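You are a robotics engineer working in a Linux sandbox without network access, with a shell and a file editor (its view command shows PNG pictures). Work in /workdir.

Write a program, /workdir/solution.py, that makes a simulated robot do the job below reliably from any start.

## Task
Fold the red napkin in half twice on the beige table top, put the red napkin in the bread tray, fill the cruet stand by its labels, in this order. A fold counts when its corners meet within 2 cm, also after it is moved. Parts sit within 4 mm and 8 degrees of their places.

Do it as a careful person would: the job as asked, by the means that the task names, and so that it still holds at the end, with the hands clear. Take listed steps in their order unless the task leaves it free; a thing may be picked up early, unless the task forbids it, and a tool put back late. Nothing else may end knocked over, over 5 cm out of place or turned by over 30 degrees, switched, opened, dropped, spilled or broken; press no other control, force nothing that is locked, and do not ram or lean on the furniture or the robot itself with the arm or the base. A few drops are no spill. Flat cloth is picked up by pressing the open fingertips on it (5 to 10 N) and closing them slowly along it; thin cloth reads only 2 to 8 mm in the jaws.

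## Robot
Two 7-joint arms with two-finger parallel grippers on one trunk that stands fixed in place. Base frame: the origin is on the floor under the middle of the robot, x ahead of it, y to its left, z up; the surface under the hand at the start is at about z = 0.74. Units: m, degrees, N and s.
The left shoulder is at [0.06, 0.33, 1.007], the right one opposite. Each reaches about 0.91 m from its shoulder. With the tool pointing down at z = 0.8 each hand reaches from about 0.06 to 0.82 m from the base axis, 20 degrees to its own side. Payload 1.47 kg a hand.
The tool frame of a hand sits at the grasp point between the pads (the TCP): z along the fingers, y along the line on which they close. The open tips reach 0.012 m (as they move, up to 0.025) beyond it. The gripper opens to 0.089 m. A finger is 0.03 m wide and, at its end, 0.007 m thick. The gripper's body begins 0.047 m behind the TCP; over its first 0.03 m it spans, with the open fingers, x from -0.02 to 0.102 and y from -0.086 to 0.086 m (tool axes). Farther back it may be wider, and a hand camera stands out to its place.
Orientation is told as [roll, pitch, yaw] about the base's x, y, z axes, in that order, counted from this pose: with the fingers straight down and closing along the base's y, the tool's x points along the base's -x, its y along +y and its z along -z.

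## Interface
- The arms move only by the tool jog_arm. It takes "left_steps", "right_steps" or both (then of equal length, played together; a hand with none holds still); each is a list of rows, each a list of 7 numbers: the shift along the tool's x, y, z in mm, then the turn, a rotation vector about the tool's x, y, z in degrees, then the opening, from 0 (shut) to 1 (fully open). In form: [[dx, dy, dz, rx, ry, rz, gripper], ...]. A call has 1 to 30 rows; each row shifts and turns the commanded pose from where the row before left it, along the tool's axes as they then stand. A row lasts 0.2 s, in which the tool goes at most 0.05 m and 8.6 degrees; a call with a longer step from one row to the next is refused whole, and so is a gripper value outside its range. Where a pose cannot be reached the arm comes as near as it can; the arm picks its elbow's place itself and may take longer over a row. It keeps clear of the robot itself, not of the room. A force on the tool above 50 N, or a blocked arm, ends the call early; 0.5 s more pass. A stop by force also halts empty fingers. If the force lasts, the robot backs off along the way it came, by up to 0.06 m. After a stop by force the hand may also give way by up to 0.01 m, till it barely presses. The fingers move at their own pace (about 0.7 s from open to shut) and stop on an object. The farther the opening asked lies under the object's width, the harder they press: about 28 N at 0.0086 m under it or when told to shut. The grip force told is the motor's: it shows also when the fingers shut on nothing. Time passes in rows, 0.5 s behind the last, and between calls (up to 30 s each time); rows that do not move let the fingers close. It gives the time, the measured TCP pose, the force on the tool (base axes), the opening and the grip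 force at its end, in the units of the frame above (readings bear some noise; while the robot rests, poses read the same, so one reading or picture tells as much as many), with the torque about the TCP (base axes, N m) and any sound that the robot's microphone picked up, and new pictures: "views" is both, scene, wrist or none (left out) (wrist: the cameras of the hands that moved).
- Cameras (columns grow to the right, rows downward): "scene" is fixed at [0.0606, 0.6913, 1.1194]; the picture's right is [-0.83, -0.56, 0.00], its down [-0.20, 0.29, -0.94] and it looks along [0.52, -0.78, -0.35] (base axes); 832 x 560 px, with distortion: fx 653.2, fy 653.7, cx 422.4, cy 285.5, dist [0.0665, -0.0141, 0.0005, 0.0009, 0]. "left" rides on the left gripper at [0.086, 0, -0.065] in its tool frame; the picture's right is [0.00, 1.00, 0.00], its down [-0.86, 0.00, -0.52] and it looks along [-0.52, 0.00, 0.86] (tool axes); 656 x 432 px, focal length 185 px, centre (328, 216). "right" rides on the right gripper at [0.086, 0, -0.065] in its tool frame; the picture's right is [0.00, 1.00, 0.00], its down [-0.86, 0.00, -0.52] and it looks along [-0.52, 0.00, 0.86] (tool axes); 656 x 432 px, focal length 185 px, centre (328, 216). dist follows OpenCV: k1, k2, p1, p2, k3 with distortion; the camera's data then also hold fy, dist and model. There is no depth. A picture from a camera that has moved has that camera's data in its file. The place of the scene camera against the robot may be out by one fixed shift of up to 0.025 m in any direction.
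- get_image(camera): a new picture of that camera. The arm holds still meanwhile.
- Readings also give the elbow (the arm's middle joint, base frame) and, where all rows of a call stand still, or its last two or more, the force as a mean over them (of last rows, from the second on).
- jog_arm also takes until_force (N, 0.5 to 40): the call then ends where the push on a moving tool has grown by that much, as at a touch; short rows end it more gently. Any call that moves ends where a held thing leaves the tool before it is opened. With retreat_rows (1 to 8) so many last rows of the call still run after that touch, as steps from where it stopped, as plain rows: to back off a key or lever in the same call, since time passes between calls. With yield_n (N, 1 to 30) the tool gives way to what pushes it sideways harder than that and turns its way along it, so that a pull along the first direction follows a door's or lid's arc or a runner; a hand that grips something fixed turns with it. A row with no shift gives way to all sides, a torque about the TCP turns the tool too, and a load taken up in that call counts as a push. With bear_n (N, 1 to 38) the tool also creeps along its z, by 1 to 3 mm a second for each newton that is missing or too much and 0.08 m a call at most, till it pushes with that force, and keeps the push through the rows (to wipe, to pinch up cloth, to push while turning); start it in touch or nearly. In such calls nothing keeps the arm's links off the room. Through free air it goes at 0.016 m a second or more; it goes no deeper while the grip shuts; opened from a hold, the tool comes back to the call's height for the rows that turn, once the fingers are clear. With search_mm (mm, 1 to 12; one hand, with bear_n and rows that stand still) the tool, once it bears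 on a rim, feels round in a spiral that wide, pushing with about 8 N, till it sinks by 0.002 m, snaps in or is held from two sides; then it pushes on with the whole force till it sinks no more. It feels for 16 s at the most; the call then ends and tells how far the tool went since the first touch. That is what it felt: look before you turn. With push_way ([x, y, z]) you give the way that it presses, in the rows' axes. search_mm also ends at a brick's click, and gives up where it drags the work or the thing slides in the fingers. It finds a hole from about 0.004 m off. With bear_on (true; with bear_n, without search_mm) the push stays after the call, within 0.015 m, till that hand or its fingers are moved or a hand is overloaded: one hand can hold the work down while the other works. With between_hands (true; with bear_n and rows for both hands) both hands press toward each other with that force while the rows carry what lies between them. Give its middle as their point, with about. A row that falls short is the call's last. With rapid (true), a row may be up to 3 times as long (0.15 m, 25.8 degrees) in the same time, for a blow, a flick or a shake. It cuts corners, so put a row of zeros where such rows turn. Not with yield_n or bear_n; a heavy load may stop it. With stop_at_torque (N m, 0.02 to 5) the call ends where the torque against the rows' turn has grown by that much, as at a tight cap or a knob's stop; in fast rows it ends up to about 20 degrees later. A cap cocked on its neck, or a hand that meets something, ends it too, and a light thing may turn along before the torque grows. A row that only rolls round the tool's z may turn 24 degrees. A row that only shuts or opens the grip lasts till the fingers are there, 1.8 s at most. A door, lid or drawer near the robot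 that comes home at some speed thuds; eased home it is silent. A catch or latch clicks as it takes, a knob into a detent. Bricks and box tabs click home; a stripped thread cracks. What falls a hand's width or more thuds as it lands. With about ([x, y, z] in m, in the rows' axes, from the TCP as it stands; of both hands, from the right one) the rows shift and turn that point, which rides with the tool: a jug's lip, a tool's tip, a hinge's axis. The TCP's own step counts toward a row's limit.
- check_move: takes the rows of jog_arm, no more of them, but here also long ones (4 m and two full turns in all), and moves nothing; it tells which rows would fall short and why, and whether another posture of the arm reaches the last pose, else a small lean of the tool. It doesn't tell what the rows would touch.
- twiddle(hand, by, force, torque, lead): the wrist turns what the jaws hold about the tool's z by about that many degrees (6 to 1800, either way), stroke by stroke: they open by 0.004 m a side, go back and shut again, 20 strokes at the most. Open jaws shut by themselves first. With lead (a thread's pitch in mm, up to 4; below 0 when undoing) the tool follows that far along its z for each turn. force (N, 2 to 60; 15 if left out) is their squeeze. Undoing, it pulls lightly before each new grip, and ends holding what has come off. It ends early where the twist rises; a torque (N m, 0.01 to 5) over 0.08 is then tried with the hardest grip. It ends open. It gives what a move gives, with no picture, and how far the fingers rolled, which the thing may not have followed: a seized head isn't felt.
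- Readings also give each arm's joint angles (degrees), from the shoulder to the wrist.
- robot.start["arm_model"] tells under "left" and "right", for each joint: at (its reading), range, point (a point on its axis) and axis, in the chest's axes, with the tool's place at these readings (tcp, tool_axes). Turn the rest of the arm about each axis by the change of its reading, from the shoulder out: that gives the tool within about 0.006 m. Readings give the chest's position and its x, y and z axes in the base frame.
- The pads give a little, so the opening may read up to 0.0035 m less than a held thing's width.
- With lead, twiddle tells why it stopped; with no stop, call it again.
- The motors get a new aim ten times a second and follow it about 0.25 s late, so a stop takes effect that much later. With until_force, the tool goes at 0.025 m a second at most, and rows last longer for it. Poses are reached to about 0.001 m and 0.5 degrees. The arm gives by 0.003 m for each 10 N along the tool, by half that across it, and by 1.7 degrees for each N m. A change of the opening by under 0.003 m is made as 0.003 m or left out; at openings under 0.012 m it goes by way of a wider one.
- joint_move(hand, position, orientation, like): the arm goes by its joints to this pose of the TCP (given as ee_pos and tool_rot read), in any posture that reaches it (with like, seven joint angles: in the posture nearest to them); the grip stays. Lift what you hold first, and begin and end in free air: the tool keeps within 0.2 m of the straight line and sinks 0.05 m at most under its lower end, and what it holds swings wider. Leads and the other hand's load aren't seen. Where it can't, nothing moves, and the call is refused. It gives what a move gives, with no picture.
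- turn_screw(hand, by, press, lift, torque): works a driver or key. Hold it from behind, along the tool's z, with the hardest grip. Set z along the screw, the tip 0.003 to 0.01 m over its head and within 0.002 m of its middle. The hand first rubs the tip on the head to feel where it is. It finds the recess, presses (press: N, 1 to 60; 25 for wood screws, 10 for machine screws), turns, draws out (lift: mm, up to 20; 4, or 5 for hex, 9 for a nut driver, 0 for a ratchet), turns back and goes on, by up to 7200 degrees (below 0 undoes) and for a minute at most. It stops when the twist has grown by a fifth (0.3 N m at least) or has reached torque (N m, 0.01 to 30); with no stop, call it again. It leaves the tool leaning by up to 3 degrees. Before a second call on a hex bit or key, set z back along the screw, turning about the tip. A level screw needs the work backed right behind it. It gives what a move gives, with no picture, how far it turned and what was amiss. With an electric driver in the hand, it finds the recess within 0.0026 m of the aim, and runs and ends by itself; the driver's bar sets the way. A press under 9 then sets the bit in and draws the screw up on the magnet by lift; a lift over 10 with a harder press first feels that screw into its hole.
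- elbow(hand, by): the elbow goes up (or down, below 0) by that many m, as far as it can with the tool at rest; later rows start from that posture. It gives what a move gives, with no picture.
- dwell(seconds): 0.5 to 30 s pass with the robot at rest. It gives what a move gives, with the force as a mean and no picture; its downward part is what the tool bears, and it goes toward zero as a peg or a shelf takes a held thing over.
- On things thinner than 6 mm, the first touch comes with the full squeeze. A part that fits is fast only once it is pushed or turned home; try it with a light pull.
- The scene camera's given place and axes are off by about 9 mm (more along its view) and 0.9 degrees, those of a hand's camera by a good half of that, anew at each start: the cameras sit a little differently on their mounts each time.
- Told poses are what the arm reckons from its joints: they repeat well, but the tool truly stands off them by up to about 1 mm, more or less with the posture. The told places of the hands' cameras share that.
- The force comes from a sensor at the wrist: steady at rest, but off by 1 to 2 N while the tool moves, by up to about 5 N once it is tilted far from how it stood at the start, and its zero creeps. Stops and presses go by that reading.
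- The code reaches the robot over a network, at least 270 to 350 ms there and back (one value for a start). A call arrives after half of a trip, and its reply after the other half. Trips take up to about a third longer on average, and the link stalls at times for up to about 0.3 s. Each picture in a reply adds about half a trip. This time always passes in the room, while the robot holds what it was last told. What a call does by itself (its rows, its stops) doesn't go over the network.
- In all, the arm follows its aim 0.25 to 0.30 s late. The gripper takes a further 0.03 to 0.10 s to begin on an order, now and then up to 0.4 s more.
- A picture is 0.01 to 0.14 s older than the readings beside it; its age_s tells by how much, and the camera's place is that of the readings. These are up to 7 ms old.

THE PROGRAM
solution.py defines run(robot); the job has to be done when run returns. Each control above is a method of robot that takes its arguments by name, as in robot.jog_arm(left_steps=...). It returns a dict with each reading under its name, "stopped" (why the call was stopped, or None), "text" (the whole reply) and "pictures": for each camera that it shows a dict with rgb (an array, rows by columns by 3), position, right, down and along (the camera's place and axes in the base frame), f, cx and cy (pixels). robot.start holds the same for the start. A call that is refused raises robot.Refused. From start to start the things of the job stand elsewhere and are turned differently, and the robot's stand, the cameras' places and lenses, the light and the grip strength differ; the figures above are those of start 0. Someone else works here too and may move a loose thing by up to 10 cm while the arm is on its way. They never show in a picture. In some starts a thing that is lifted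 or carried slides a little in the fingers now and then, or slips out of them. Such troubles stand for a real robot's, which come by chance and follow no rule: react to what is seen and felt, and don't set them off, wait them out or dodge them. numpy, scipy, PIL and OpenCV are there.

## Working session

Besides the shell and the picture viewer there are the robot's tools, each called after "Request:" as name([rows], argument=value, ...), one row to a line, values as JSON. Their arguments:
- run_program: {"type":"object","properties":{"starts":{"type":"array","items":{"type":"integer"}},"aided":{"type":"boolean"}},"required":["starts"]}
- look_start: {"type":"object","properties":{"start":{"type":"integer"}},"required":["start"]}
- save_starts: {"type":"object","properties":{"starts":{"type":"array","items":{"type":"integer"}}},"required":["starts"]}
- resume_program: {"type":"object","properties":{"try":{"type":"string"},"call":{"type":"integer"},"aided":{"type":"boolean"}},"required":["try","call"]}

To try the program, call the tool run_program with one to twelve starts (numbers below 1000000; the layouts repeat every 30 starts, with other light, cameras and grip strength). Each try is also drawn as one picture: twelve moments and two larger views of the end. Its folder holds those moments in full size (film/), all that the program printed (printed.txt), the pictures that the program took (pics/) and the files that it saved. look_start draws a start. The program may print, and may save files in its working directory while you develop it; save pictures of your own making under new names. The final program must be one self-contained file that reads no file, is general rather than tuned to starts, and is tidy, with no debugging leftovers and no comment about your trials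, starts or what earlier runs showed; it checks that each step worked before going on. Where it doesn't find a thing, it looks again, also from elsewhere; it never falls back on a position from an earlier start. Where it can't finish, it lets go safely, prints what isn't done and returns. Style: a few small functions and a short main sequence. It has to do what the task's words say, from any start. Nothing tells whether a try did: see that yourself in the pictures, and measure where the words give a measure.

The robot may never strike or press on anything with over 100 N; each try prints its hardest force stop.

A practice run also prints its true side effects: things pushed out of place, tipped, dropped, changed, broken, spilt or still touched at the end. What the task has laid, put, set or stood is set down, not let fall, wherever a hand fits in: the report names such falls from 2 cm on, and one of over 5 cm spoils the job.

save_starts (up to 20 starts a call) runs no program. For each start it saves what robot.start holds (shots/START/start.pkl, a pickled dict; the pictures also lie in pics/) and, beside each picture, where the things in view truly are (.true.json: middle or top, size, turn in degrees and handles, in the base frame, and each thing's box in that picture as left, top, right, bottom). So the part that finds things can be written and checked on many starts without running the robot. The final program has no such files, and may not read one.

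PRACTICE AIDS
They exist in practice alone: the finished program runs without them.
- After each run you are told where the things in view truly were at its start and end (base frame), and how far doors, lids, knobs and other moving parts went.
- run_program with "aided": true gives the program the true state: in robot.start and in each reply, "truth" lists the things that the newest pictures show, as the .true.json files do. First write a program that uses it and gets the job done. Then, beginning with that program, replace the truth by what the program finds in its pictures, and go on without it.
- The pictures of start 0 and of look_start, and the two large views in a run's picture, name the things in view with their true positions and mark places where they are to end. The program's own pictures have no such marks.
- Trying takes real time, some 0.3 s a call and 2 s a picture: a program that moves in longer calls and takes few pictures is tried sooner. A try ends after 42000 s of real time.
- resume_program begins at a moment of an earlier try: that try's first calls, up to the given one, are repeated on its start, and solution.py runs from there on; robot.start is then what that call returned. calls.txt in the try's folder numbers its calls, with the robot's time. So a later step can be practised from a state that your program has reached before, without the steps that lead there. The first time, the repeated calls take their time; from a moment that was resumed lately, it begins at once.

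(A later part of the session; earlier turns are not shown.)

View /workdir/w/a.jpg

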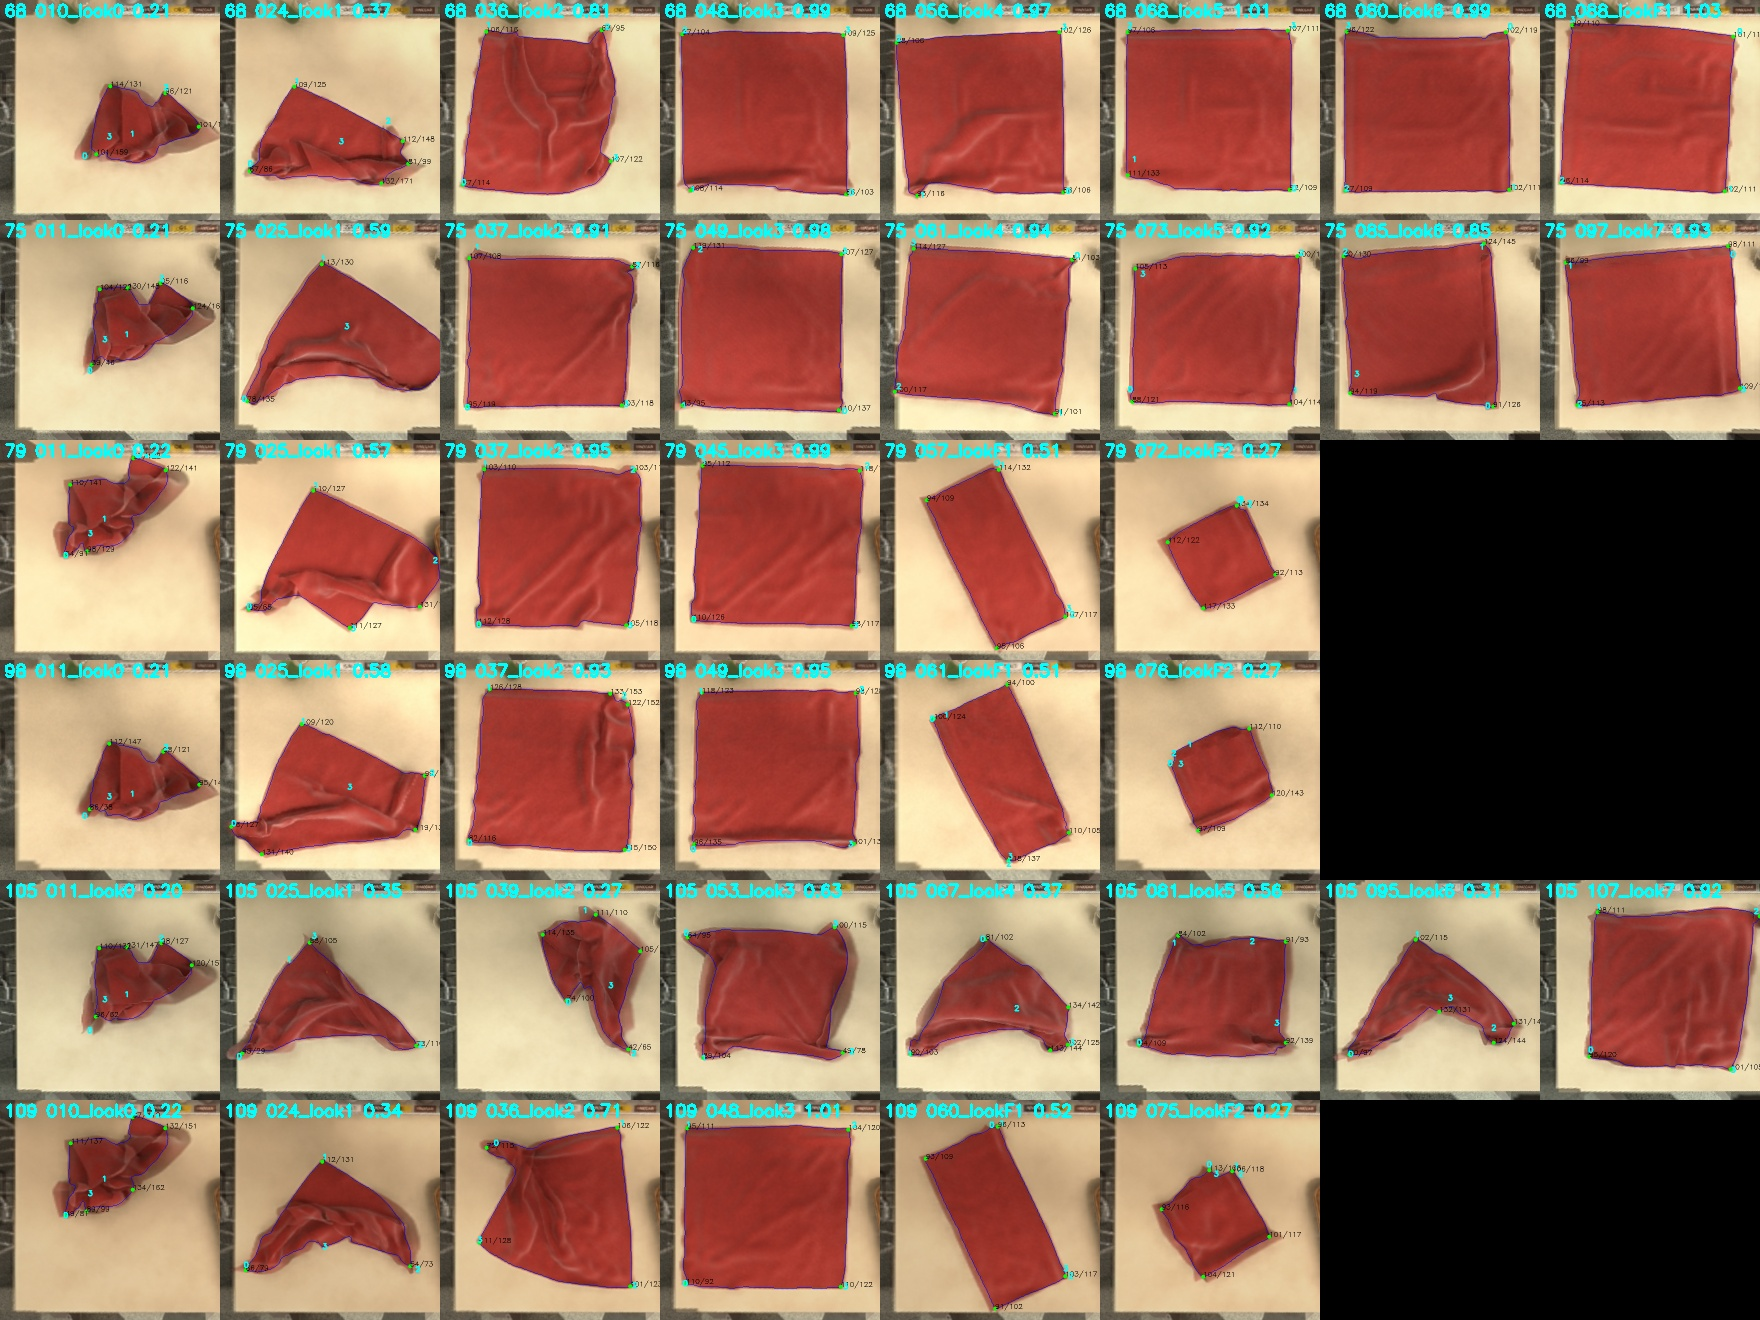

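```bash
cd /workdir; ls; ls src w; wc -l src/*; cat w/sum.py
```

```text
mk.sh
pics
runs
shots
solution.py
src
start0
w
src:
a_base.py
b_rig.py
c_find.py
d_cruets.py
dev.py
e_napkin.py
f_cloth.py

w:
a.jpg
a.png
b.jpg
c1.py
cal.py
cl.py
dv.py
e1.py
e2.py
e3.py
e4.py
edges.pkl
f1.py
f2.py
f3.py
f4.py
f_cloth_old.py
k1.py
k2.py
k3.py
k4.py
kin0.py
lg.sh
lib0.py
lib1.py
n1.py
n2.py
n3.py
n4.py
n5.py
n6.py
s1.py
sc0.jpg
sc15.jpg
sheet.py
show.sh
state_105.pkl
state_109.pkl
state_15.pkl
state_19.pkl
state_2.pkl
state_38.pkl
state_45.pkl
state_49.pkl
state_68.pkl
state_75.pkl
state_79.pkl
state_8.pkl
state_98.pkl
sum.py
t1.py
t2.py
v1.py
v2.py
v3.py
view.py
x1.py
x2.py
x3.py
x4.py
x5.py
x6.py
  145 src/a_base.py
  180 src/b_rig.py
  117 src/c_find.py
   57 src/d_cruets.py
   74 src/dev.py
   75 src/e_napkin.py
  252 src/f_cloth.py
  900 total
import sys,re,glob
for run in sorted(glob.glob('/workdir/runs/'+sys.argv[1]),key=lambda r:[int(x) for x in re.findall(r'\d+',r)]):
    out=[];w=[]
    for l in open(run+'/log.txt'):
        if l.startswith('ROUND'):
            p=l.split(); out.append(f"\n R{p[1]} #{p[3]} a{p[5]}")
        elif l.startswith('pair'): p=l.split(); out.append(('H' if p[1]=='True' else 'T')+('flip' if p[2]=='True' else ''))
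        elif ' pinched ' in l: out.append('w%.0f'%(1e4*float(l.split()[-1])))
        elif 'NAP' in l and 'mm' in l:
            m=[int(x) for x in re.findall(r'\d+',l.split('mm')[1])]; tag=l.split()[1]; tag='' if tag.startswith('[') else tag
            if tag in ('pinched',): continue
            if m[0]>250 and tag in ('','pull'): out.append(f'{tag}[{m[0]} {m[3]} d{m[4]}/{m[5]}]')
            elif m[1]<70 and m[2]>200: out.append(f'{tag}[{m[0]} {m[1]}]')
            elif m[5]<140: out.append(f'{tag}<{m[0]} {m[1]} {m[5]}>')
        elif 'STOP' in l and 'as much as was asked' not in l: out.append('STOP:'+l.split('STOP')[1][10:80].strip())
        elif l.startswith(('SHORT','REFUSED','Failed','solution.Failed')) or 'Error' in l or 'Failed:' in l: out.append(l.strip()[:70])
    print(run.split('/')[-1],' '.join(out).replace('\n ',' |' if len(sys.argv)>2 else '\n '))
```

```bash
cd /workdir; cat src/a_base.py src/b_rig.py
```

```text
"""Fold the napkin in half twice, lay it in the bread tray, then fill the cruet stand.

Lengths are in metres and angles in degrees, in the base frame. A hand's pose is
(x, y, z, spin, lean_x, lean_y): spin is the bearing of the camera side of the hand, and
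lean is how far the fingers point towards +x and +y instead of straight down.
"""
import itertools

import cv2
import numpy as np
from scipy.ndimage import gaussian_filter1d, map_coordinates, minimum_filter1d
from scipy.optimize import least_squares, linear_sum_assignment
from scipy.spatial.transform import Rotation

HANDS = ("left", "right")
TABLE_Z = 0.74
OPEN = 0.0887
DOWN = np.diag([-1.0, 1.0, -1.0])


class Failed(Exception):
    """A step could not be finished."""


# ---------------------------------------------------------------- geometry

def vec(*parts):
    return np.hstack(parts).astype(float)


def norm(v):
    return np.linalg.norm(v, axis=-1)


def unit(v):
    return v / np.maximum(norm(v), 1e-9)[..., None]


def heading(angle):
    return np.stack([np.cos(np.radians(angle)), np.sin(np.radians(angle))], -1)


def bearing(v):
    return np.degrees(np.arctan2(v[..., 1], v[..., 0]))


def wrap(angle, middle=0, period=360):
    return (angle - middle + period / 2) % period + middle - period / 2


def grid(*ranges):
    return np.stack(np.meshgrid(*ranges, indexing="ij"), -1).reshape(-1, len(ranges))


def turned(rotvec):
    return Rotation.from_rotvec(rotvec, degrees=True).as_matrix()


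def tool_axes(pose):
    """The tool's x, y and z as columns, for one pose or many."""
    spin, lean_x, lean_y = np.moveaxis(pose[..., 3:6], -1, 0)
    return (turned(np.stack([lean_y, -lean_x, 0 * spin], -1))
            @ turned(np.stack([0 * spin, 0 * spin, spin + 180], -1)) @ DOWN)


def box(centre, half, rotvec=(0, 0, 0), rounding=0.0):
    return vec(centre), vec(half), turned(rotvec), rounding


def distance_to(points, boxes):
    """Signed distance from each point to the nearest box."""
    nearest = np.full(points.shape[:-1], 1.0)
    for centre, half, axes, rounding in boxes:
        out = np.abs((points - centre) @ axes) - half
        nearest = np.minimum(nearest, norm(np.maximum(out, 0)) + np.minimum(out.max(-1), 0) - rounding)
    return nearest


# ---------------------------------------------------------------- kinematics

class Arm:
    """Kinematics and bulk of one arm; every method works on many postures at once."""

    def __init__(self, start, hand):
        model, chest = start["arm_model"][hand], vec(start["chest position"])
        self.sign = 1 if hand == "left" else -1
        self.points, self.axes = np.array(model["point"]) + chest, unit(np.array(model["axis"]))
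        self.tcp, self.tool = model["tcp"] + chest, np.array(model["tool_axes"]).T
        self.zero, self.limits = vec(model["at"]), np.array(model["range"]) + [6, -6]
        self.shoulder = self.points[0]

    def forward(self, joints):
        """TCP, tool axes, and the point and axis of each joint."""
        rot, shift = np.tile(np.eye(3), (len(joints), 1, 1)), np.zeros((len(joints), 3))
        points, axes = [], []
        for point, axis, angle in zip(self.points, self.axes, (joints - self.zero).T):
            points.append(rot @ point + shift)
            axes.append(rot @ axis)
            rot = rot @ turned(np.outer(angle, axis))
            shift = points[-1] - rot @ point
        return rot @ self.tcp + shift, rot @ self.tool, np.stack(points, 1), np.stack(axes, 1)

    def inverse(self, poses, swing):
        """Joint angles with the third one held at swing, and whether they reach the poses."""
        outward, goal = bearing(poses[:, :2] - self.shoulder[:2]), tool_axes(poses)
        joints = np.tile(vec(0, 15, 0, 95, 0, 60, 0), (len(poses), 1))
        joints[:, 2] = swing
        joints[:, 0] = -self.sign * outward - 0.7 * joints[:, 2]
        joints[:, 6] = self.sign * (poses[:, 3] - outward)
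        for _ in range(25):
            tcp, tool, points, axes = self.forward(joints)
            error = np.c_[poses[:, :3] - tcp, 0.3 * Rotation.from_matrix(goal @ tool.mT).as_rotvec()]
            slopes = np.concatenate([np.cross(axes, tcp[:, None] - points), 0.3 * axes], 2)
            slopes[:, 2] = 0
            step = np.degrees(slopes @ np.linalg.solve(slopes.mT @ slopes + 2e-4 * np.eye(6), error[..., None]))[..., 0]
            joints = np.clip(joints + step / np.maximum(1, norm(step) / 30)[:, None], *self.limits.T)
        return joints, (norm(error) < 0.001) & (joints[:, 3] > 30) & (joints[:, 5] > 8)

    def clearance(self, joints, opening, boxes):
        """Least distance from the arm and its hand to the boxes; the arm counts with a margin."""
        tcp, tool, points, axes = self.forward(joints)
        elbow, wrist = points[:, 3], points[:, 5]
        knee = wrist - axes[:, 4] * ((wrist - elbow) * axes[:, 4]).sum(1, keepdims=True)
        spine = np.stack([elbow, knee, 0.7 * knee + 0.3 * wrist, 0.4 * knee + 0.6 * wrist, wrist], 1)
        links = np.concatenate([spine, spine - 0.08 * axes[:, [3, 3, 3, 5, 5]], points[:, 6:]], 1)
        hand, radii = hand_balls(tcp, tool, opening)
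        return np.minimum((distance_to(links, boxes) - 0.066).min(1), (distance_to(hand, boxes) - radii).min(1))


def hand_balls(tcp, tool, opening):
    """Centres and radii of balls that cover a hand with its camera."""
    finger = [(x, side * (opening / 2 + y), z, r) for x in (-0.011, 0.011) for side in (-1, 1)
              for y, z, r in ((0.004, 0.02, 0.005), (0.004, 0.005, 0.005), (0.018, -0.018, 0.011),
                              (0.025, -0.035, 0.012), (0.03, -0.052, 0.012))]
    body = [(0, y, z, 0.04) for y in (-0.022, 0.022) for z in (-0.105, -0.14)]
    balls = np.array(finger + body + [(0.086, 0, -0.07, 0.03), (0.06, 0, -0.11, 0.02)])
    return tcp[..., None, :] + balls[:, :3] @ tool.mT, balls[:, 3]


def furniture(table):
    """Keep-out zones round the table's middle: the cabinet, its handle, the mixer and the leaflet."""
    middle = vec(table, TABLE_Z)
    return [box(middle + (0.25, -0.895, 0), (0.5, 0.5, 2)), box(middle + (-0.28, -0.92, 0), (0.04, 0.5, 0.52)),
            box(middle + (-0.1, 0.75, 0), (0.25, 0.3, 0.2)),
            box(middle + (0.235, 0.035, 0.124), (0.17, 0.285, 0.01), (0, -54, 0))]


# ---------------------------------------------------------------- cameras

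class View:
    """One picture of a hand's camera, whose place is put right by shift (picture axes)."""

    def __init__(self, picture, shift=(0, 0, 0)):
        self.rgb = picture["rgb"].astype(np.float32)
        self.axes = np.c_[picture["right"], picture["down"], picture["along"]]
        self.position = picture["position"] + self.axes @ shift
        self.focal, self.middle = picture["f"], vec(picture["cx"], picture["cy"])
        self.clear = np.ones(self.rgb.shape[:2], np.float32)
        self.tones = np.log(self.rgb + 20)
        smooth = cv2.GaussianBlur(self.tones, (0, 0), 0.6)
        down, right = np.gradient(smooth, axis=(0, 1))
        self.slopes = np.stack([(right * right).sum(2), (right * down).sum(2), (down * down).sum(2)], -1)

    def hide_fingers(self, tcp, tool, width):
        """Mark the pixels that the fingers, and anything between them, may cover."""
        tip, half = 0.012 if width > 0.085 else 0.026, width / 2
        finger = np.array([(0.017, 0, 0), (0.017, 0.011, 0), (0.017, 0.014, -0.025), (0.02, 0.04, -0.036),
                           (0.02, 0.05, -0.055), (-0.017, 0, -0.055), (-0.017, -0.001, 0)]) + (0, half, tip)
        shapes = [self.project(tcp + finger * (1, side, 1) @ tool.T).astype(np.int32) for side in (-1, 1)]
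        for shape in shapes if width > 0.045 else [np.concatenate(shapes)]:
            cv2.fillConvexPoly(self.clear, cv2.convexHull(shape), 0)
        self.clear[shapes[0][3, 1]:] = 0
        return self

    def project(self, points):
        rays = (points - self.position) @ self.axes
        return self.middle + self.focal * rays[..., :2] / np.maximum(rays[..., 2:], 1e-3)

    def sample(self, image, points):
        """An image derived from the picture, read at these points; 0 outside it."""
        pixels = self.project(points).astype(np.float32).reshape(-1, 1, 2)
        parts = [cv2.remap(image, pixels[i:i + 30000], None, cv2.INTER_LINEAR) for i in range(0, len(pixels), 30000)]
        return np.concatenate(parts).reshape(points.shape[:-1] + image.shape[2:])

    def sees(self, points):
        return self.sample(self.clear, points) > 0.99


# Stretches of an open finger's outline as its camera sees it (tool axes, mm).
FINGER_OUTLINE = np.array([[(15, 50.2, 10.1), (15, 48, 10.1)], [(10, 44.5, 10), (-10, 44.5, 10)],
                           [(-15, 44.9, 7), (-15, 44.9, -16)], [(15, 53.1, -18), (15, 52.7, -6)],
                           [(15, 52.1, 2), (15, 52, 9)]]) / 1000


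def calibrate(pictures, tcp, tool):
    """The camera's shift on its mount, from where its open fingers show in the pictures."""
    view = View(pictures[-1])
    bright = np.max([p["rgb"].mean(2) for p in pictures], 0)
    lines = tcp + np.stack([FINGER_OUTLINE, FINGER_OUTLINE[:, ::-1] * (1, -1, 1)]).reshape(-1, 2, 3) @ tool.T
    points = np.linspace(lines[:, 0], lines[:, 1], 5, axis=1).reshape(-1, 3)
    along = unit(view.project(lines[:, 1]) - view.project(lines[:, 0])).repeat(5, 0)
    outward = np.c_[-along[:, 1], along[:, 0]]

    def pixels(shift):
        return view.project(points - (shift @ view.axes.T)[..., None, :])

    def shade(where):
        return map_coordinates(bright, [where[..., 1], where[..., 0]], order=1) + 10

    shifts = grid(*[np.arange(-0.021, 0.022, 0.0015)] * 3)
    contrast = np.log(shade(pixels(shifts) + 1.5 * outward) / shade(pixels(shifts) - 1.5 * outward))
    shift, steps = shifts[contrast.sum(1).argmax()], np.linspace(-3, 3, 25)
    for _ in range(3):
        rise = np.maximum(np.diff(shade(pixels(shift)[:, None] + steps[:, None] * outward[:, None])), 0) ** 2 + 1e-6
        edge = pixels(shift) + outward * (rise @ (steps[1:] + steps[:-1]) / 2 / rise.sum(1))[:, None]
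        shift = least_squares(lambda mm: ((pixels(mm / 1000) - edge) * outward).sum(1), shift * 1000,
                              loss="soft_l1", f_scale=0.4).x / 1000
    return shift


# ---------------------------------------------------------------- motion

class Rig:
    """The robot, its latest readings and what is known about its cameras."""

    def __init__(self, robot):
        self.robot, self.reading = robot, robot.start
        self.arms = {hand: Arm(robot.start, hand) for hand in HANDS}
        self.opening = dict.fromkeys(HANDS, OPEN)
        self.shifts = dict.fromkeys(HANDS, np.zeros(3))

    def call(self, control, **arguments):
        self.reading = getattr(self.robot, control)(**arguments)
        return self.reading["stopped"]

    def joints(self, hand):
        return vec(self.reading[hand + "_joint angles"])

    def width(self, hand):
        return self.reading[hand + "_grip_width"]

    def tool(self, hand):
        return Rotation.from_euler("xyz", self.reading[hand + "_tool_rot"], degrees=True).as_matrix() @ DOWN

    def pose(self, hand):
        tcp, tool = vec(self.reading[hand + "_ee_pos"]), self.tool(hand)
        lean = np.degrees(np.arccos(min(1, -tool[2, 2]))) * unit(tool[:2, 2])
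        spin = bearing(turned([-lean[1], lean[0], 0]) @ tool[:, 0])
        arm = self.arms[hand]
        return vec(tcp, wrap(spin, bearing(tcp - arm.shoulder) + arm.sign * self.joints(hand)[6]), lean)

    def picture(self, hand):
        return self.robot.get_image(camera=hand)["pictures"][hand]

    def look(self, hand):
        view = View(self.picture(hand), self.shifts[hand])
        return view.hide_fingers(self.pose(hand)[:3], self.tool(hand), self.width(hand))

    def move(self, ways, step=0.04, **options):
        """Take each hand along straight lines through its waypoints; returns why it stopped early, if it did.

        A waypoint may give: to (the pose or its first part), by (a shift), z, spin, lean, opening, rows.
        """
        ways = {hand: way if isinstance(way, list) else [way] for hand, way in ways.items()}
        paths = {hand: [vec(self.pose(hand), self.opening[hand])] for hand in ways}
        for points in itertools.zip_longest(*ways.values(), fillvalue={}):
            goals = [waypoint(path[-1], point) for path, point in zip(paths.values(), points)]
            spans = [goal - path[-1] for path, goal in zip(paths.values(), goals)]
            count = max([p.get("rows", 1) for p in points] + [norm(s[:3]) / step for s in spans]
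                        + [(abs(s[3]) + norm(s[4:6])) / 8 for s in spans])
            for path, goal in zip(paths.values(), goals):
                path.extend(np.linspace(path[-1], goal, int(np.ceil(count)) + 1)[1:])
        rows = {hand: as_rows(np.array(path)) for hand, path in paths.items()}
        for first in range(0, len(next(iter(rows.values()))), 30):
            part = {hand: rows[hand][first:first + 30] for hand in rows}
            stopped = self.call("jog_arm", **{hand + "_steps": part[hand] for hand in part}, **options)
            self.opening.update({hand: part[hand][-1][6] * OPEN for hand in part})
            if stopped:
                return stopped
            slack = 0.03 if "bear_n" in options else 0.008
            if any(norm(self.pose(hand)[:3] - paths[hand][first + len(part[hand])][:3]) > slack for hand in part):
                log('SHORT', [(h, self.pose(h), paths[h][-1]) for h in part])
                return "fell short"
        return None

    def swing_to(self, hand, joints):
        """Go to a posture by the joints."""
        tcp, tool = self.arms[hand].forward(joints[None])[:2]
        angles = Rotation.from_matrix(tool[0] @ DOWN).as_euler("xyz", degrees=True)
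        return self.call("joint_move", hand=hand, position=tcp[0].tolist(), orientation=angles.tolist(),
                         like=joints.tolist())

    def travel(self, hand, pose, boxes=()):
        """Go to a pose through free air, with the elbow as square as the boxes allow."""
        swings = vec(0, -20, -40)
        joints, reached = self.arms[hand].inverse(np.tile(pose, (3, 1)), swings)
        room = np.minimum(self.arms[hand].clearance(joints, OPEN, boxes), 0.03) + 1e-4 * swings
        return self.swing_to(hand, joints[np.where(reached, room, -1).argmax()])

    def rest(self, hand):
        """Bring a raised hand to its resting place, out of the other one's way; the right arm folds up first."""
        if hand == "left":
            postures = self.arms[hand].inverse(vec(0.28, 0.42, 1.1, 20, 0, 0)[None], 0)[0]
        else:
            postures = [vec(base, -45, 0, 90, 0, 135, 90) for base in (min(self.joints(hand)[0], 30), 30)]
        for joints in postures:
            if np.abs(joints - self.joints(hand)).max() > 3:
                self.swing_to(hand, joints)


def waypoint(state, point):
    """The pose and opening that a waypoint asks for, starting from state."""
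    state = state.copy()
    for key, first in (("to", 0), ("z", 2), ("spin", 3), ("lean", 4), ("opening", 6)):
        if key in point:
            state[first:first + np.size(point[key])] = point[key]
    state[:3] += point.get("by", 0)
    return state


def as_rows(path):
    tools = tool_axes(path)
    shifts = (np.diff(path[:, :3], axis=0)[:, None] @ tools[:-1])[:, 0]
    turns = Rotation.from_matrix(tools[:-1].mT @ tools[1:]).as_rotvec(degrees=True)
    return np.c_[1000 * shifts, turns, np.clip(path[1:, 6] / OPEN, 0, 1)].tolist()
```

```bash
cd /workdir; cat src/e_napkin.py src/f_cloth.py
```

```text
# ---------------------------------------------------------------- seeing the napkin

SIDE = 0.32
SPREAD_AT = vec(-0.175, 0.17)


def left_of(v):
    return np.stack([-v[..., 1], v[..., 0]], -1)


def redness(view):
    return cv2.GaussianBlur(view.tones @ np.float32([1, -2, 1]), (0, 0), 0.7)


class Napkin:
    """The napkin's outline where all views agree on it, anticlockwise with a point every 2 mm."""

    def __init__(self, views, middle, z=TABLE_Z + 0.002):
        cells = grid(*[np.arange(-0.3, 0.3, 0.001)] * 2) + middle
        points = np.c_[cells, np.full(len(cells), z)]
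        seen = np.array([view.sees(points) for view in views])
        red = np.array([view.sample(redness(view), points) for view in views]) > 0.25
        mask = ((red | ~seen).all(0) & seen.any(0)).reshape(600, 600).astype(np.uint8)
        mask = cv2.morphologyEx(mask, cv2.MORPH_OPEN, np.ones((3, 3)))
        contours = cv2.findContours(mask, cv2.RETR_EXTERNAL, cv2.CHAIN_APPROX_NONE)[0]
        contour = max(contours, key=cv2.contourArea, default=np.zeros((1, 1, 2), np.int32))
        self.area = cv2.contourArea(contour) * 1e-6 / SIDE ** 2
        if self.area < 0.08:
            raise Failed("the napkin is not in sight")
        line = gaussian_filter1d(cells[0] + 0.001 * contour[:, 0, ::-1], 1.5, axis=0, mode="wrap")
        run = np.r_[0, np.cumsum(norm(np.diff(line, axis=0)))]
        self.outline = np.stack([np.interp(np.arange(0, run[-1], 0.002), run, part) for part in line.T], 1)

    def at(self, index):
        return self.outline[index % len(self.outline)]

    def angles(self, span):
        """The inner angle at every point of the outline, measured over span points each way."""
        ahead, back = (np.roll(self.outline, shift, 0) - self.outline for shift in (-span, span))
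        return (bearing(back) - bearing(ahead)) % 360

    def tips(self):
        angles = self.angles(12)
        return np.flatnonzero((angles == minimum_filter1d(angles, 31, mode="wrap")) & (angles < 135))

    def straight_run(self, tip, way):
        """For how many points the outline runs nearly straight on from a tip."""
        points = self.at(tip + way * np.arange(166)) - self.at(tip)
        bulge = np.tril(np.abs(left_of(unit(points)) @ points.T)).max(1)
        return int(np.argmax(np.r_[bulge > 0.004 + 0.03 * norm(points), True])) - 1

    def corners(self):
        """The four outermost corners, anticlockwise from the near right one."""
        turn = wrap(cv2.minAreaRect(np.float32(1000 * self.outline))[2], 0, 90)
        found = []
        for index in (self.outline @ heading(turn + vec(-135, -45, 45, 135)).T).argmax(0):
            lines = [(self.at(index + way * np.arange(4, 11)).mean(0), self.at(index + way * np.arange(11, 18)).mean(0))
                     for way in (-1, 1)]
            normals = np.array([left_of(unit(b - a)) for a, b in lines])
            crossing = np.linalg.lstsq(normals, [n @ a for n, (a, b) in zip(normals, lines)])[0]
            found.append(crossing if norm(crossing - self.at(index)) < 0.008 else self.at(index))
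        return np.array(found)

    def crossings(self, point, way):
        """The two ends of the napkin along a line."""
        near = (self.outline - point)[np.abs((self.outline - point) @ left_of(way)) < 0.012] @ way
        return point + np.outer([np.median(near[near > 0]), np.median(near[near < 0])], way)


def look_at_napkin(rig, middle):
    rig.move({"left": dict(to=vec(middle + (0, 0.1), 1.03, 90, 0, 0), opening=OPEN),
              "right": dict(to=vec(middle - (0, 0.1), 1.03, -90, 0, 0), opening=OPEN)})
    return Napkin([rig.look(hand) for hand in HANDS], middle)


# ---------------------------------------------------------------- handling the napkin
# A hold is (offset, spin, lean): a hand's place, spin and lean along the line that the hands share.

FINGERTIP, PINCH_WIDTH, PINCH_Z, LAYER = 0.024, 0.04, 0.767, 0.0015
FOLD_AT, FOLD_LINE = vec(-0.185, 0.15), 25


def in_reach(arm, pose, level=False):
    """The pose with the least further lean about the fingertips that the arm needs; level keeps both equally low."""
    way = heading(pose[3]) if level else unit(pose[:2] - arm.shoulder[:2])
    poses = np.tile(pose, (13, 1))
    poses[:, 4:] += np.outer([0, 8, -8, 15, -15, 22, -22, 30, -30, 38, -38, 45, -45], way)
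    poses[:, :3] -= FINGERTIP * (tool_axes(poses)[..., 2] + UP)
    reached = arm.inverse(poses, 0)[1]
    return poses[reached.argmax()] if reached.any() else None if level else poses[0]


def hold_poses(rig, holds, place, z, line, level=False):
    return {hand: in_reach(rig.arms[hand], vec(place + offset * heading(line), z, line + spin, lean * heading(line)), level)
            for hand, (offset, spin, lean) in holds.items()}


def hand_spin(arm, at, axis, turn, goal):
    """A spin along this axis that leaves the wrist room to turn on by turn on its way to goal."""
    outward = bearing(np.array([at, goal]) - arm.shoulder[:2])
    spins = wrap(axis + vec(0, 180), outward[0])
    strain = np.maximum(np.abs(spins - outward[0]), np.abs(spins + turn - outward[1]))
    return spins[(np.maximum(strain, 160) - arm.sign * np.sin(np.radians(spins + turn))).argmin()]


def room_to_pinch(scene, pose):
    if pose is None or pose[0] < scene.table[0] - 0.36 or pose[1] > scene.table[1] + 0.345:
        return False
    balls, radii = hand_balls(pose[:3] - 0.005 * UP, tool_axes(pose), PINCH_WIDTH)
    return (distance_to(balls, scene.obstacles()) - radii).min() > 0.003


def hands_apart(poses):
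    (left, radii), (right, _) = (hand_balls(pose[:3], tool_axes(pose), PINCH_WIDTH) for pose in poses.values())
    return (norm(left[:, None] - right) - radii[:, None] - radii).min() > 0.02


def pinch(rig, poses, opening=PINCH_WIDTH, force=7, least=0.0006):
    """Pinch up the cloth at each hand's pose and lift it a little; lets go again unless all hands hold enough."""
    if any(pose is None for pose in poses.values()):
        return False
    if not rig.move({hand: [dict(to=pose + (0, 0, 0.08, 0, 0, 0), opening=opening), dict(to=pose, rows=3)]
                     for hand, pose in poses.items()}, step=0.048):
        rig.move({hand: dict(opening=0, rows=round(opening / 0.007)) for hand in poses}, bear_n=force)
        rig.move({hand: dict(by=(0, 0, 0.02)) for hand in poses})
        peek(rig, 'pinched', *(poses if force > 7 else ()))
        widths = vec(*map(rig.width, poses))
        if (least < widths).all() and (widths < 0.02).all():
            return True
        rig.move({hand: dict(by=(0, 0, -0.018)) for hand in poses})
    let_go(rig, poses)
    return False


def let_go(rig, hands, opening=PINCH_WIDTH):
    rig.move({hand: [dict(opening=opening, rows=4), {}, dict(by=(0, 0, 0.07), rows=2)] for hand in hands})


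def carry(rig, holds, stops):
    """Take the held cloth through (place, height, line, rows) stops."""
    poses = [(hold_poses(rig, holds, place, z, line), rows) for place, z, line, rows in stops]
    return rig.move({hand: [dict(to=pose[hand], rows=rows) for pose, rows in poses] for hand in holds}, step=0.048)


def lay(rig, holds, lines, end, side, length, floor=0.0, clear=0.025):
    """Lift cloth that will hang by this length, turn it from one line to the other, and lay it down as far as end.

    The hands move to the right of the line, or with side -1 to its left.
    """
    way, touch = side * heading(lines[1] - 90), TABLE_Z + 0.002 + floor + length
    start, here = end - (length - 0.01) * way, np.mean([rig.pose(hand)[:2] for hand in holds], 0)
    over, line = start - (0.03 if floor < 0.004 else 0) * way, lines[1]
    stops = [(here + share * (over - here), touch + clear - 0.1 * (1 - share) * (length > 0.2),
              lines[0] + share * (line - lines[0]), 3) for share in (0.2, 0.6, 1)]
    carry(rig, holds, stops + [(over, touch + clear, line, 3)])
    peek(rig, 'hang', 'scene')
    low = PINCH_Z + 0.002 + floor
    carry(rig, holds, [(start + 0.02 * way, touch - 0.012, line, 3),
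                       (end - 0.02 * way, low + 0.012, line, round(length / 0.025)), (end, low, line, 2)])
    peek(rig, 'laid', *holds)
    let_go(rig, holds, PINCH_WIDTH if floor < 0.004 else 0.026)


def hem_spots(napkin, first, last, way):
    """Choices of (place, outward) for pinching near both ends of a straight stretch of outline, and the way inward."""
    along = unit(napkin.at(last) - napkin.at(first))
    inward = 0.021 * way * left_of(along)
    return [[(napkin.at(end + side * way * slide) + inward, -side * along) for slide in (7, 14, 21, 28)]
            for end, side in ((first, 1), (last, -1))], inward


def lifting_pairs(napkin, free_side):
    """Pairs of places that may be neighbouring corners, as (merit, choices, inward or None).

    What hung lowest, towards free_side, is the surest.
    """
    angles, free = napkin.angles(12), free_side * (napkin.outline - napkin.outline.mean(0))[:, 0]
    for pair in map(list, itertools.combinations(napkin.tips(), 2)):
        tips = napkin.outline[pair]
        outward = [unit(napkin.at(tip) - (napkin.at(tip - 12) + napkin.at(tip + 12)) / 2) for tip in pair]
        merit = 1.5 * min(norm(tips[0] - tips[1]), SIDE) + 2 * free[pair].max() - 0.0015 * np.maximum(angles[pair] - 90, 0).sum()
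        yield (merit - (napkin.area > 0.7),
               [[(tip - depth * out, out) for depth in (0.019, 0.03, 0.045)] for tip, out in zip(tips, outward)], None)
    for tip, way in itertools.product(napkin.tips(), (-1, 1) if free_side else ()):
        count = napkin.straight_run(tip, way)
        pair = [tip, min((tip + way * np.arange(max(count - 20, 0), count + 1)) % len(angles), key=lambda i: angles[i])]
        length, blunt = norm(napkin.at(pair[0]) - napkin.at(pair[1])), np.minimum(np.abs(angles[pair] - 90), 60)
        if length > 0.17:
            yield (0.3 + 1.5 * length + np.sort(free[pair]) @ (0.3, 2) - blunt @ (0.002, 0.001), *hem_spots(napkin, *pair, way))
    if napkin.area > 0.85:
        ends, lengths = norm(napkin.corners()[:, None] - napkin.outline).argmin(1), side_lengths(napkin.corners())
        for side in range(4):
            pair = ends[[side, side - 3]]
            yield (2 + 6 * (lengths[side] - lengths[side - 2]) + np.sort(free[pair]) @ (0.15, 0.5), *hem_spots(napkin, *pair, 1))


def plan_pinches(rig, scene, choices):
    """Poses for both hands at the first free choices, the line between them, and the holds along it."""
    spots = [next(((at, out) for at, out in end if room_to_pinch(scene, vec(at, PINCH_Z, bearing(out), 0, 0))), None)
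             for end in choices]
    if None in spots:
        return None
    spots.sort(key=lambda spot: -spot[0] @ (0.2, 1))
    across = spots[0][0] - spots[1][0]
    line, poses, holds = wrap(bearing(across), 90), {}, {}
    for (hand, arm), (at, out) in zip(rig.arms.items(), spots):
        turn, offset = wrap(90 * arm.sign - bearing(out), 90 - line), arm.sign * (norm(across) / 2 + 0.003)
        spin = hand_spin(arm, at, bearing(out), turn, scene.table + SPREAD_AT + (-0.15, offset))
        poses[hand], holds[hand] = in_reach(arm, vec(at, PINCH_Z, spin, 0, 0), level=True), (offset, spin + turn - 90, 0)
    if all(room_to_pinch(scene, pose) for pose in poses.values()) and hands_apart(poses):
        if hands_apart(hold_poses(rig, holds, scene.table + SPREAD_AT, 1, 90)):
            return poses, line, holds
    return None


def shake_out(rig, scene, pairs, turn_over):
    """Lift the napkin by the best pair of places, let it hang and lay it out; returns the side of its free edge."""
    middle = scene.table + SPREAD_AT
    for _, choices, inward in pairs:
        if plan := plan_pinches(rig, scene, choices):
            break
    else:
        raise Failed("the napkin cannot be reached")
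    poses, line, holds = plan
    log('pair', inward is not None, turn_over, poses['left'].round(2), poses['right'].round(2))
    if not pinch(rig, poses):
        return None
    if inward is not None:
        side = np.sign(heading(line - 90) @ inward) * (-1 if turn_over else 1)
        lay(rig, holds, (line, 90), middle - (0.135 * side, 0), -side, SIDE - 0.02)
        return side
    wider = {hand: (offset + 0.02 * np.sign(offset), spin, 0) for hand, (offset, spin, _) in holds.items()}
    carry(rig, wider, [(middle + (0, 0.04), 1.0, 90, 1)])
    rig.move({"right": dict(to=vec(middle[0], rig.pose("left")[1] - 0.37))}, until_force=2.5)
    half = min((rig.pose("left")[1] - rig.pose("right")[1]) / 2 - 0.005, 0.15)
    holds = {hand: (half * np.sign(offset), spin, 0) for hand, (offset, spin, _) in holds.items()}
    lay(rig, holds, (90, 90), middle - (0.11, 0), -1, 0.25)
    return 1


def line_holds(rig, ends, inset, turn=0, leans=(0, 0)):
    """Middle, bearing and holds for pinching along the line between two ends, each hand inset from its end."""
    left, right = sorted(ends, key=lambda end: -end @ (0.2, 1))
    line, holds = wrap(bearing(left - right), 90), {}
    for (hand, arm), end, lean in zip(rig.arms.items(), (left, right), leans):
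        holds[hand] = (arm.sign * (norm(left - right) / 2 - inset), hand_spin(arm, end, line, turn, end) - line, lean)
    return (left + right) / 2, line, holds


def widened(holds, by):
    return {hand: (offset + by / 2 * np.sign(offset), spin, lean) for hand, (offset, spin, lean) in holds.items()}


def diagonals(corners):
    return norm(corners[:2] - corners[2:])


def side_lengths(corners):
    return norm(np.roll(corners, -1, 0) - corners)


def pull_square(rig, corners, extra):
    """Stretch the shorter diagonal of a napkin that lies askew."""
    middle, line, holds = line_holds(rig, corners[diagonals(corners).argmin()::2], 0.035)
    if pinch(rig, hold_poses(rig, holds, middle, PINCH_Z, line, level=True)):
        pull = np.ptp(diagonals(corners)) / 2
        for by, z in ((pull + extra, PINCH_Z + 0.015), (pull, PINCH_Z + 0.002)):
            carry(rig, widened(holds, by), [(middle, z, line, 3)])
            peek(rig, 'pull'); nap()
        let_go(rig, holds)


def spread(rig, scene):
    """Work the napkin open until it lies flat and square; returns it and the side of the edge that hung free."""
    chance, free_side, best, nearly, pulls = np.random.default_rng(0), 0, 0, 0, 0
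    for k in range(ROUNDS):
        rig.robot.tag = f'look{k}'
        napkin = look_at_napkin(rig, scene.table + SPREAD_AT)
        corners = napkin.corners()
        log('ROUND', k, 'call', rig.robot.calls, 'area', round(napkin.area, 3), side_lengths(corners), diagonals(corners)); nap()
        if napkin.area > 0.93 and np.abs(side_lengths(corners) - SIDE + 0.004).max() < 0.015:
            if np.ptp(diagonals(corners)) < 0.012 or pulls > 1:
                return napkin, free_side or 1
            pull_square(rig, corners, 0.012 + 0.006 * pulls)
            pulls += 1
            continue
        doubt, best = 0.08 * (napkin.area < best + 0.03 and napkin.area < 0.8), max(best, napkin.area)
        pairs = sorted(lifting_pairs(napkin, free_side), key=lambda pair: doubt * chance.normal() - pair[0])
        nearly += napkin.area > 0.88
        free_side = shake_out(rig, scene, pairs, napkin.area > 0.88 and nearly % 3 == 0) or free_side
    raise Failed("the napkin does not lie flat")


def first_fold(rig, scene, napkin, free_side):
    """Lift the flat napkin by both ends of its middle line and lay it down doubled, the free edge underneath."""
    corners = napkin.corners()
    across = unit(unit(corners[2] - corners[0]) + unit(corners[3] - corners[1]))
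    ends = napkin.crossings(corners.mean(0) + 0.0035 * free_side * left_of(across), across)
    middle, line, holds = line_holds(rig, ends, 0.016, FOLD_LINE - bearing(across))
    if pinch(rig, hold_poses(rig, holds, middle, PINCH_Z, line, level=True)):
        end = scene.table + FOLD_AT + 0.08 * free_side * heading(FOLD_LINE - 90)
        lay(rig, widened(holds, 0.004), (line, FOLD_LINE), end, free_side, SIDE / 2)


def second_fold(rig, scene, napkin, crease_side):
    """Lift both layers of the doubled napkin by its middle line and lay it down doubled again; returns the holds."""
    corners = napkin.corners()
    along = unit(corners[1] + corners[2] - corners[0] - corners[3])
    ends = napkin.crossings(corners.mean(0) + 0.005 * along, left_of(along))
    middle, line, holds = line_holds(rig, ends, 0.019, leans=(0, 10) if crease_side > 0 else (-10, 0))
    least = (0.0027, 0.0006) if crease_side > 0 else (0.0006, 0.0027)
    for opening in OPENINGS:
        if pinch(rig, hold_poses(rig, holds, middle, PINCH_Z + LAYER, line, level=True), opening, 10, least):
            end = scene.table + FOLD_AT - 0.07 * heading(line - 90)
            lay(rig, widened(holds, 0.003), (line, line), end, -1, SIDE / 2, LAYER)
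            return end, line
    return None


def put_in_tray(rig, scene, end, line):
    """Lift the folded napkin by the middle of its crease and lay it in the tray."""
    rig.rest("right")
    holds, goal = {"left": (0, -180, 0)}, 180 + scene.tray[2]
    if pinch(rig, hold_poses(rig, holds, end + CREASE * heading(line - 90), PINCH_Z + 3 * LAYER, line, level=True), TRAY_OPEN, 10):
        lay(rig, holds, (line, goal), scene.tray[:2] - 0.065 * heading(goal - 90), -1, SIDE / 2, 0.008, 0.05)
```

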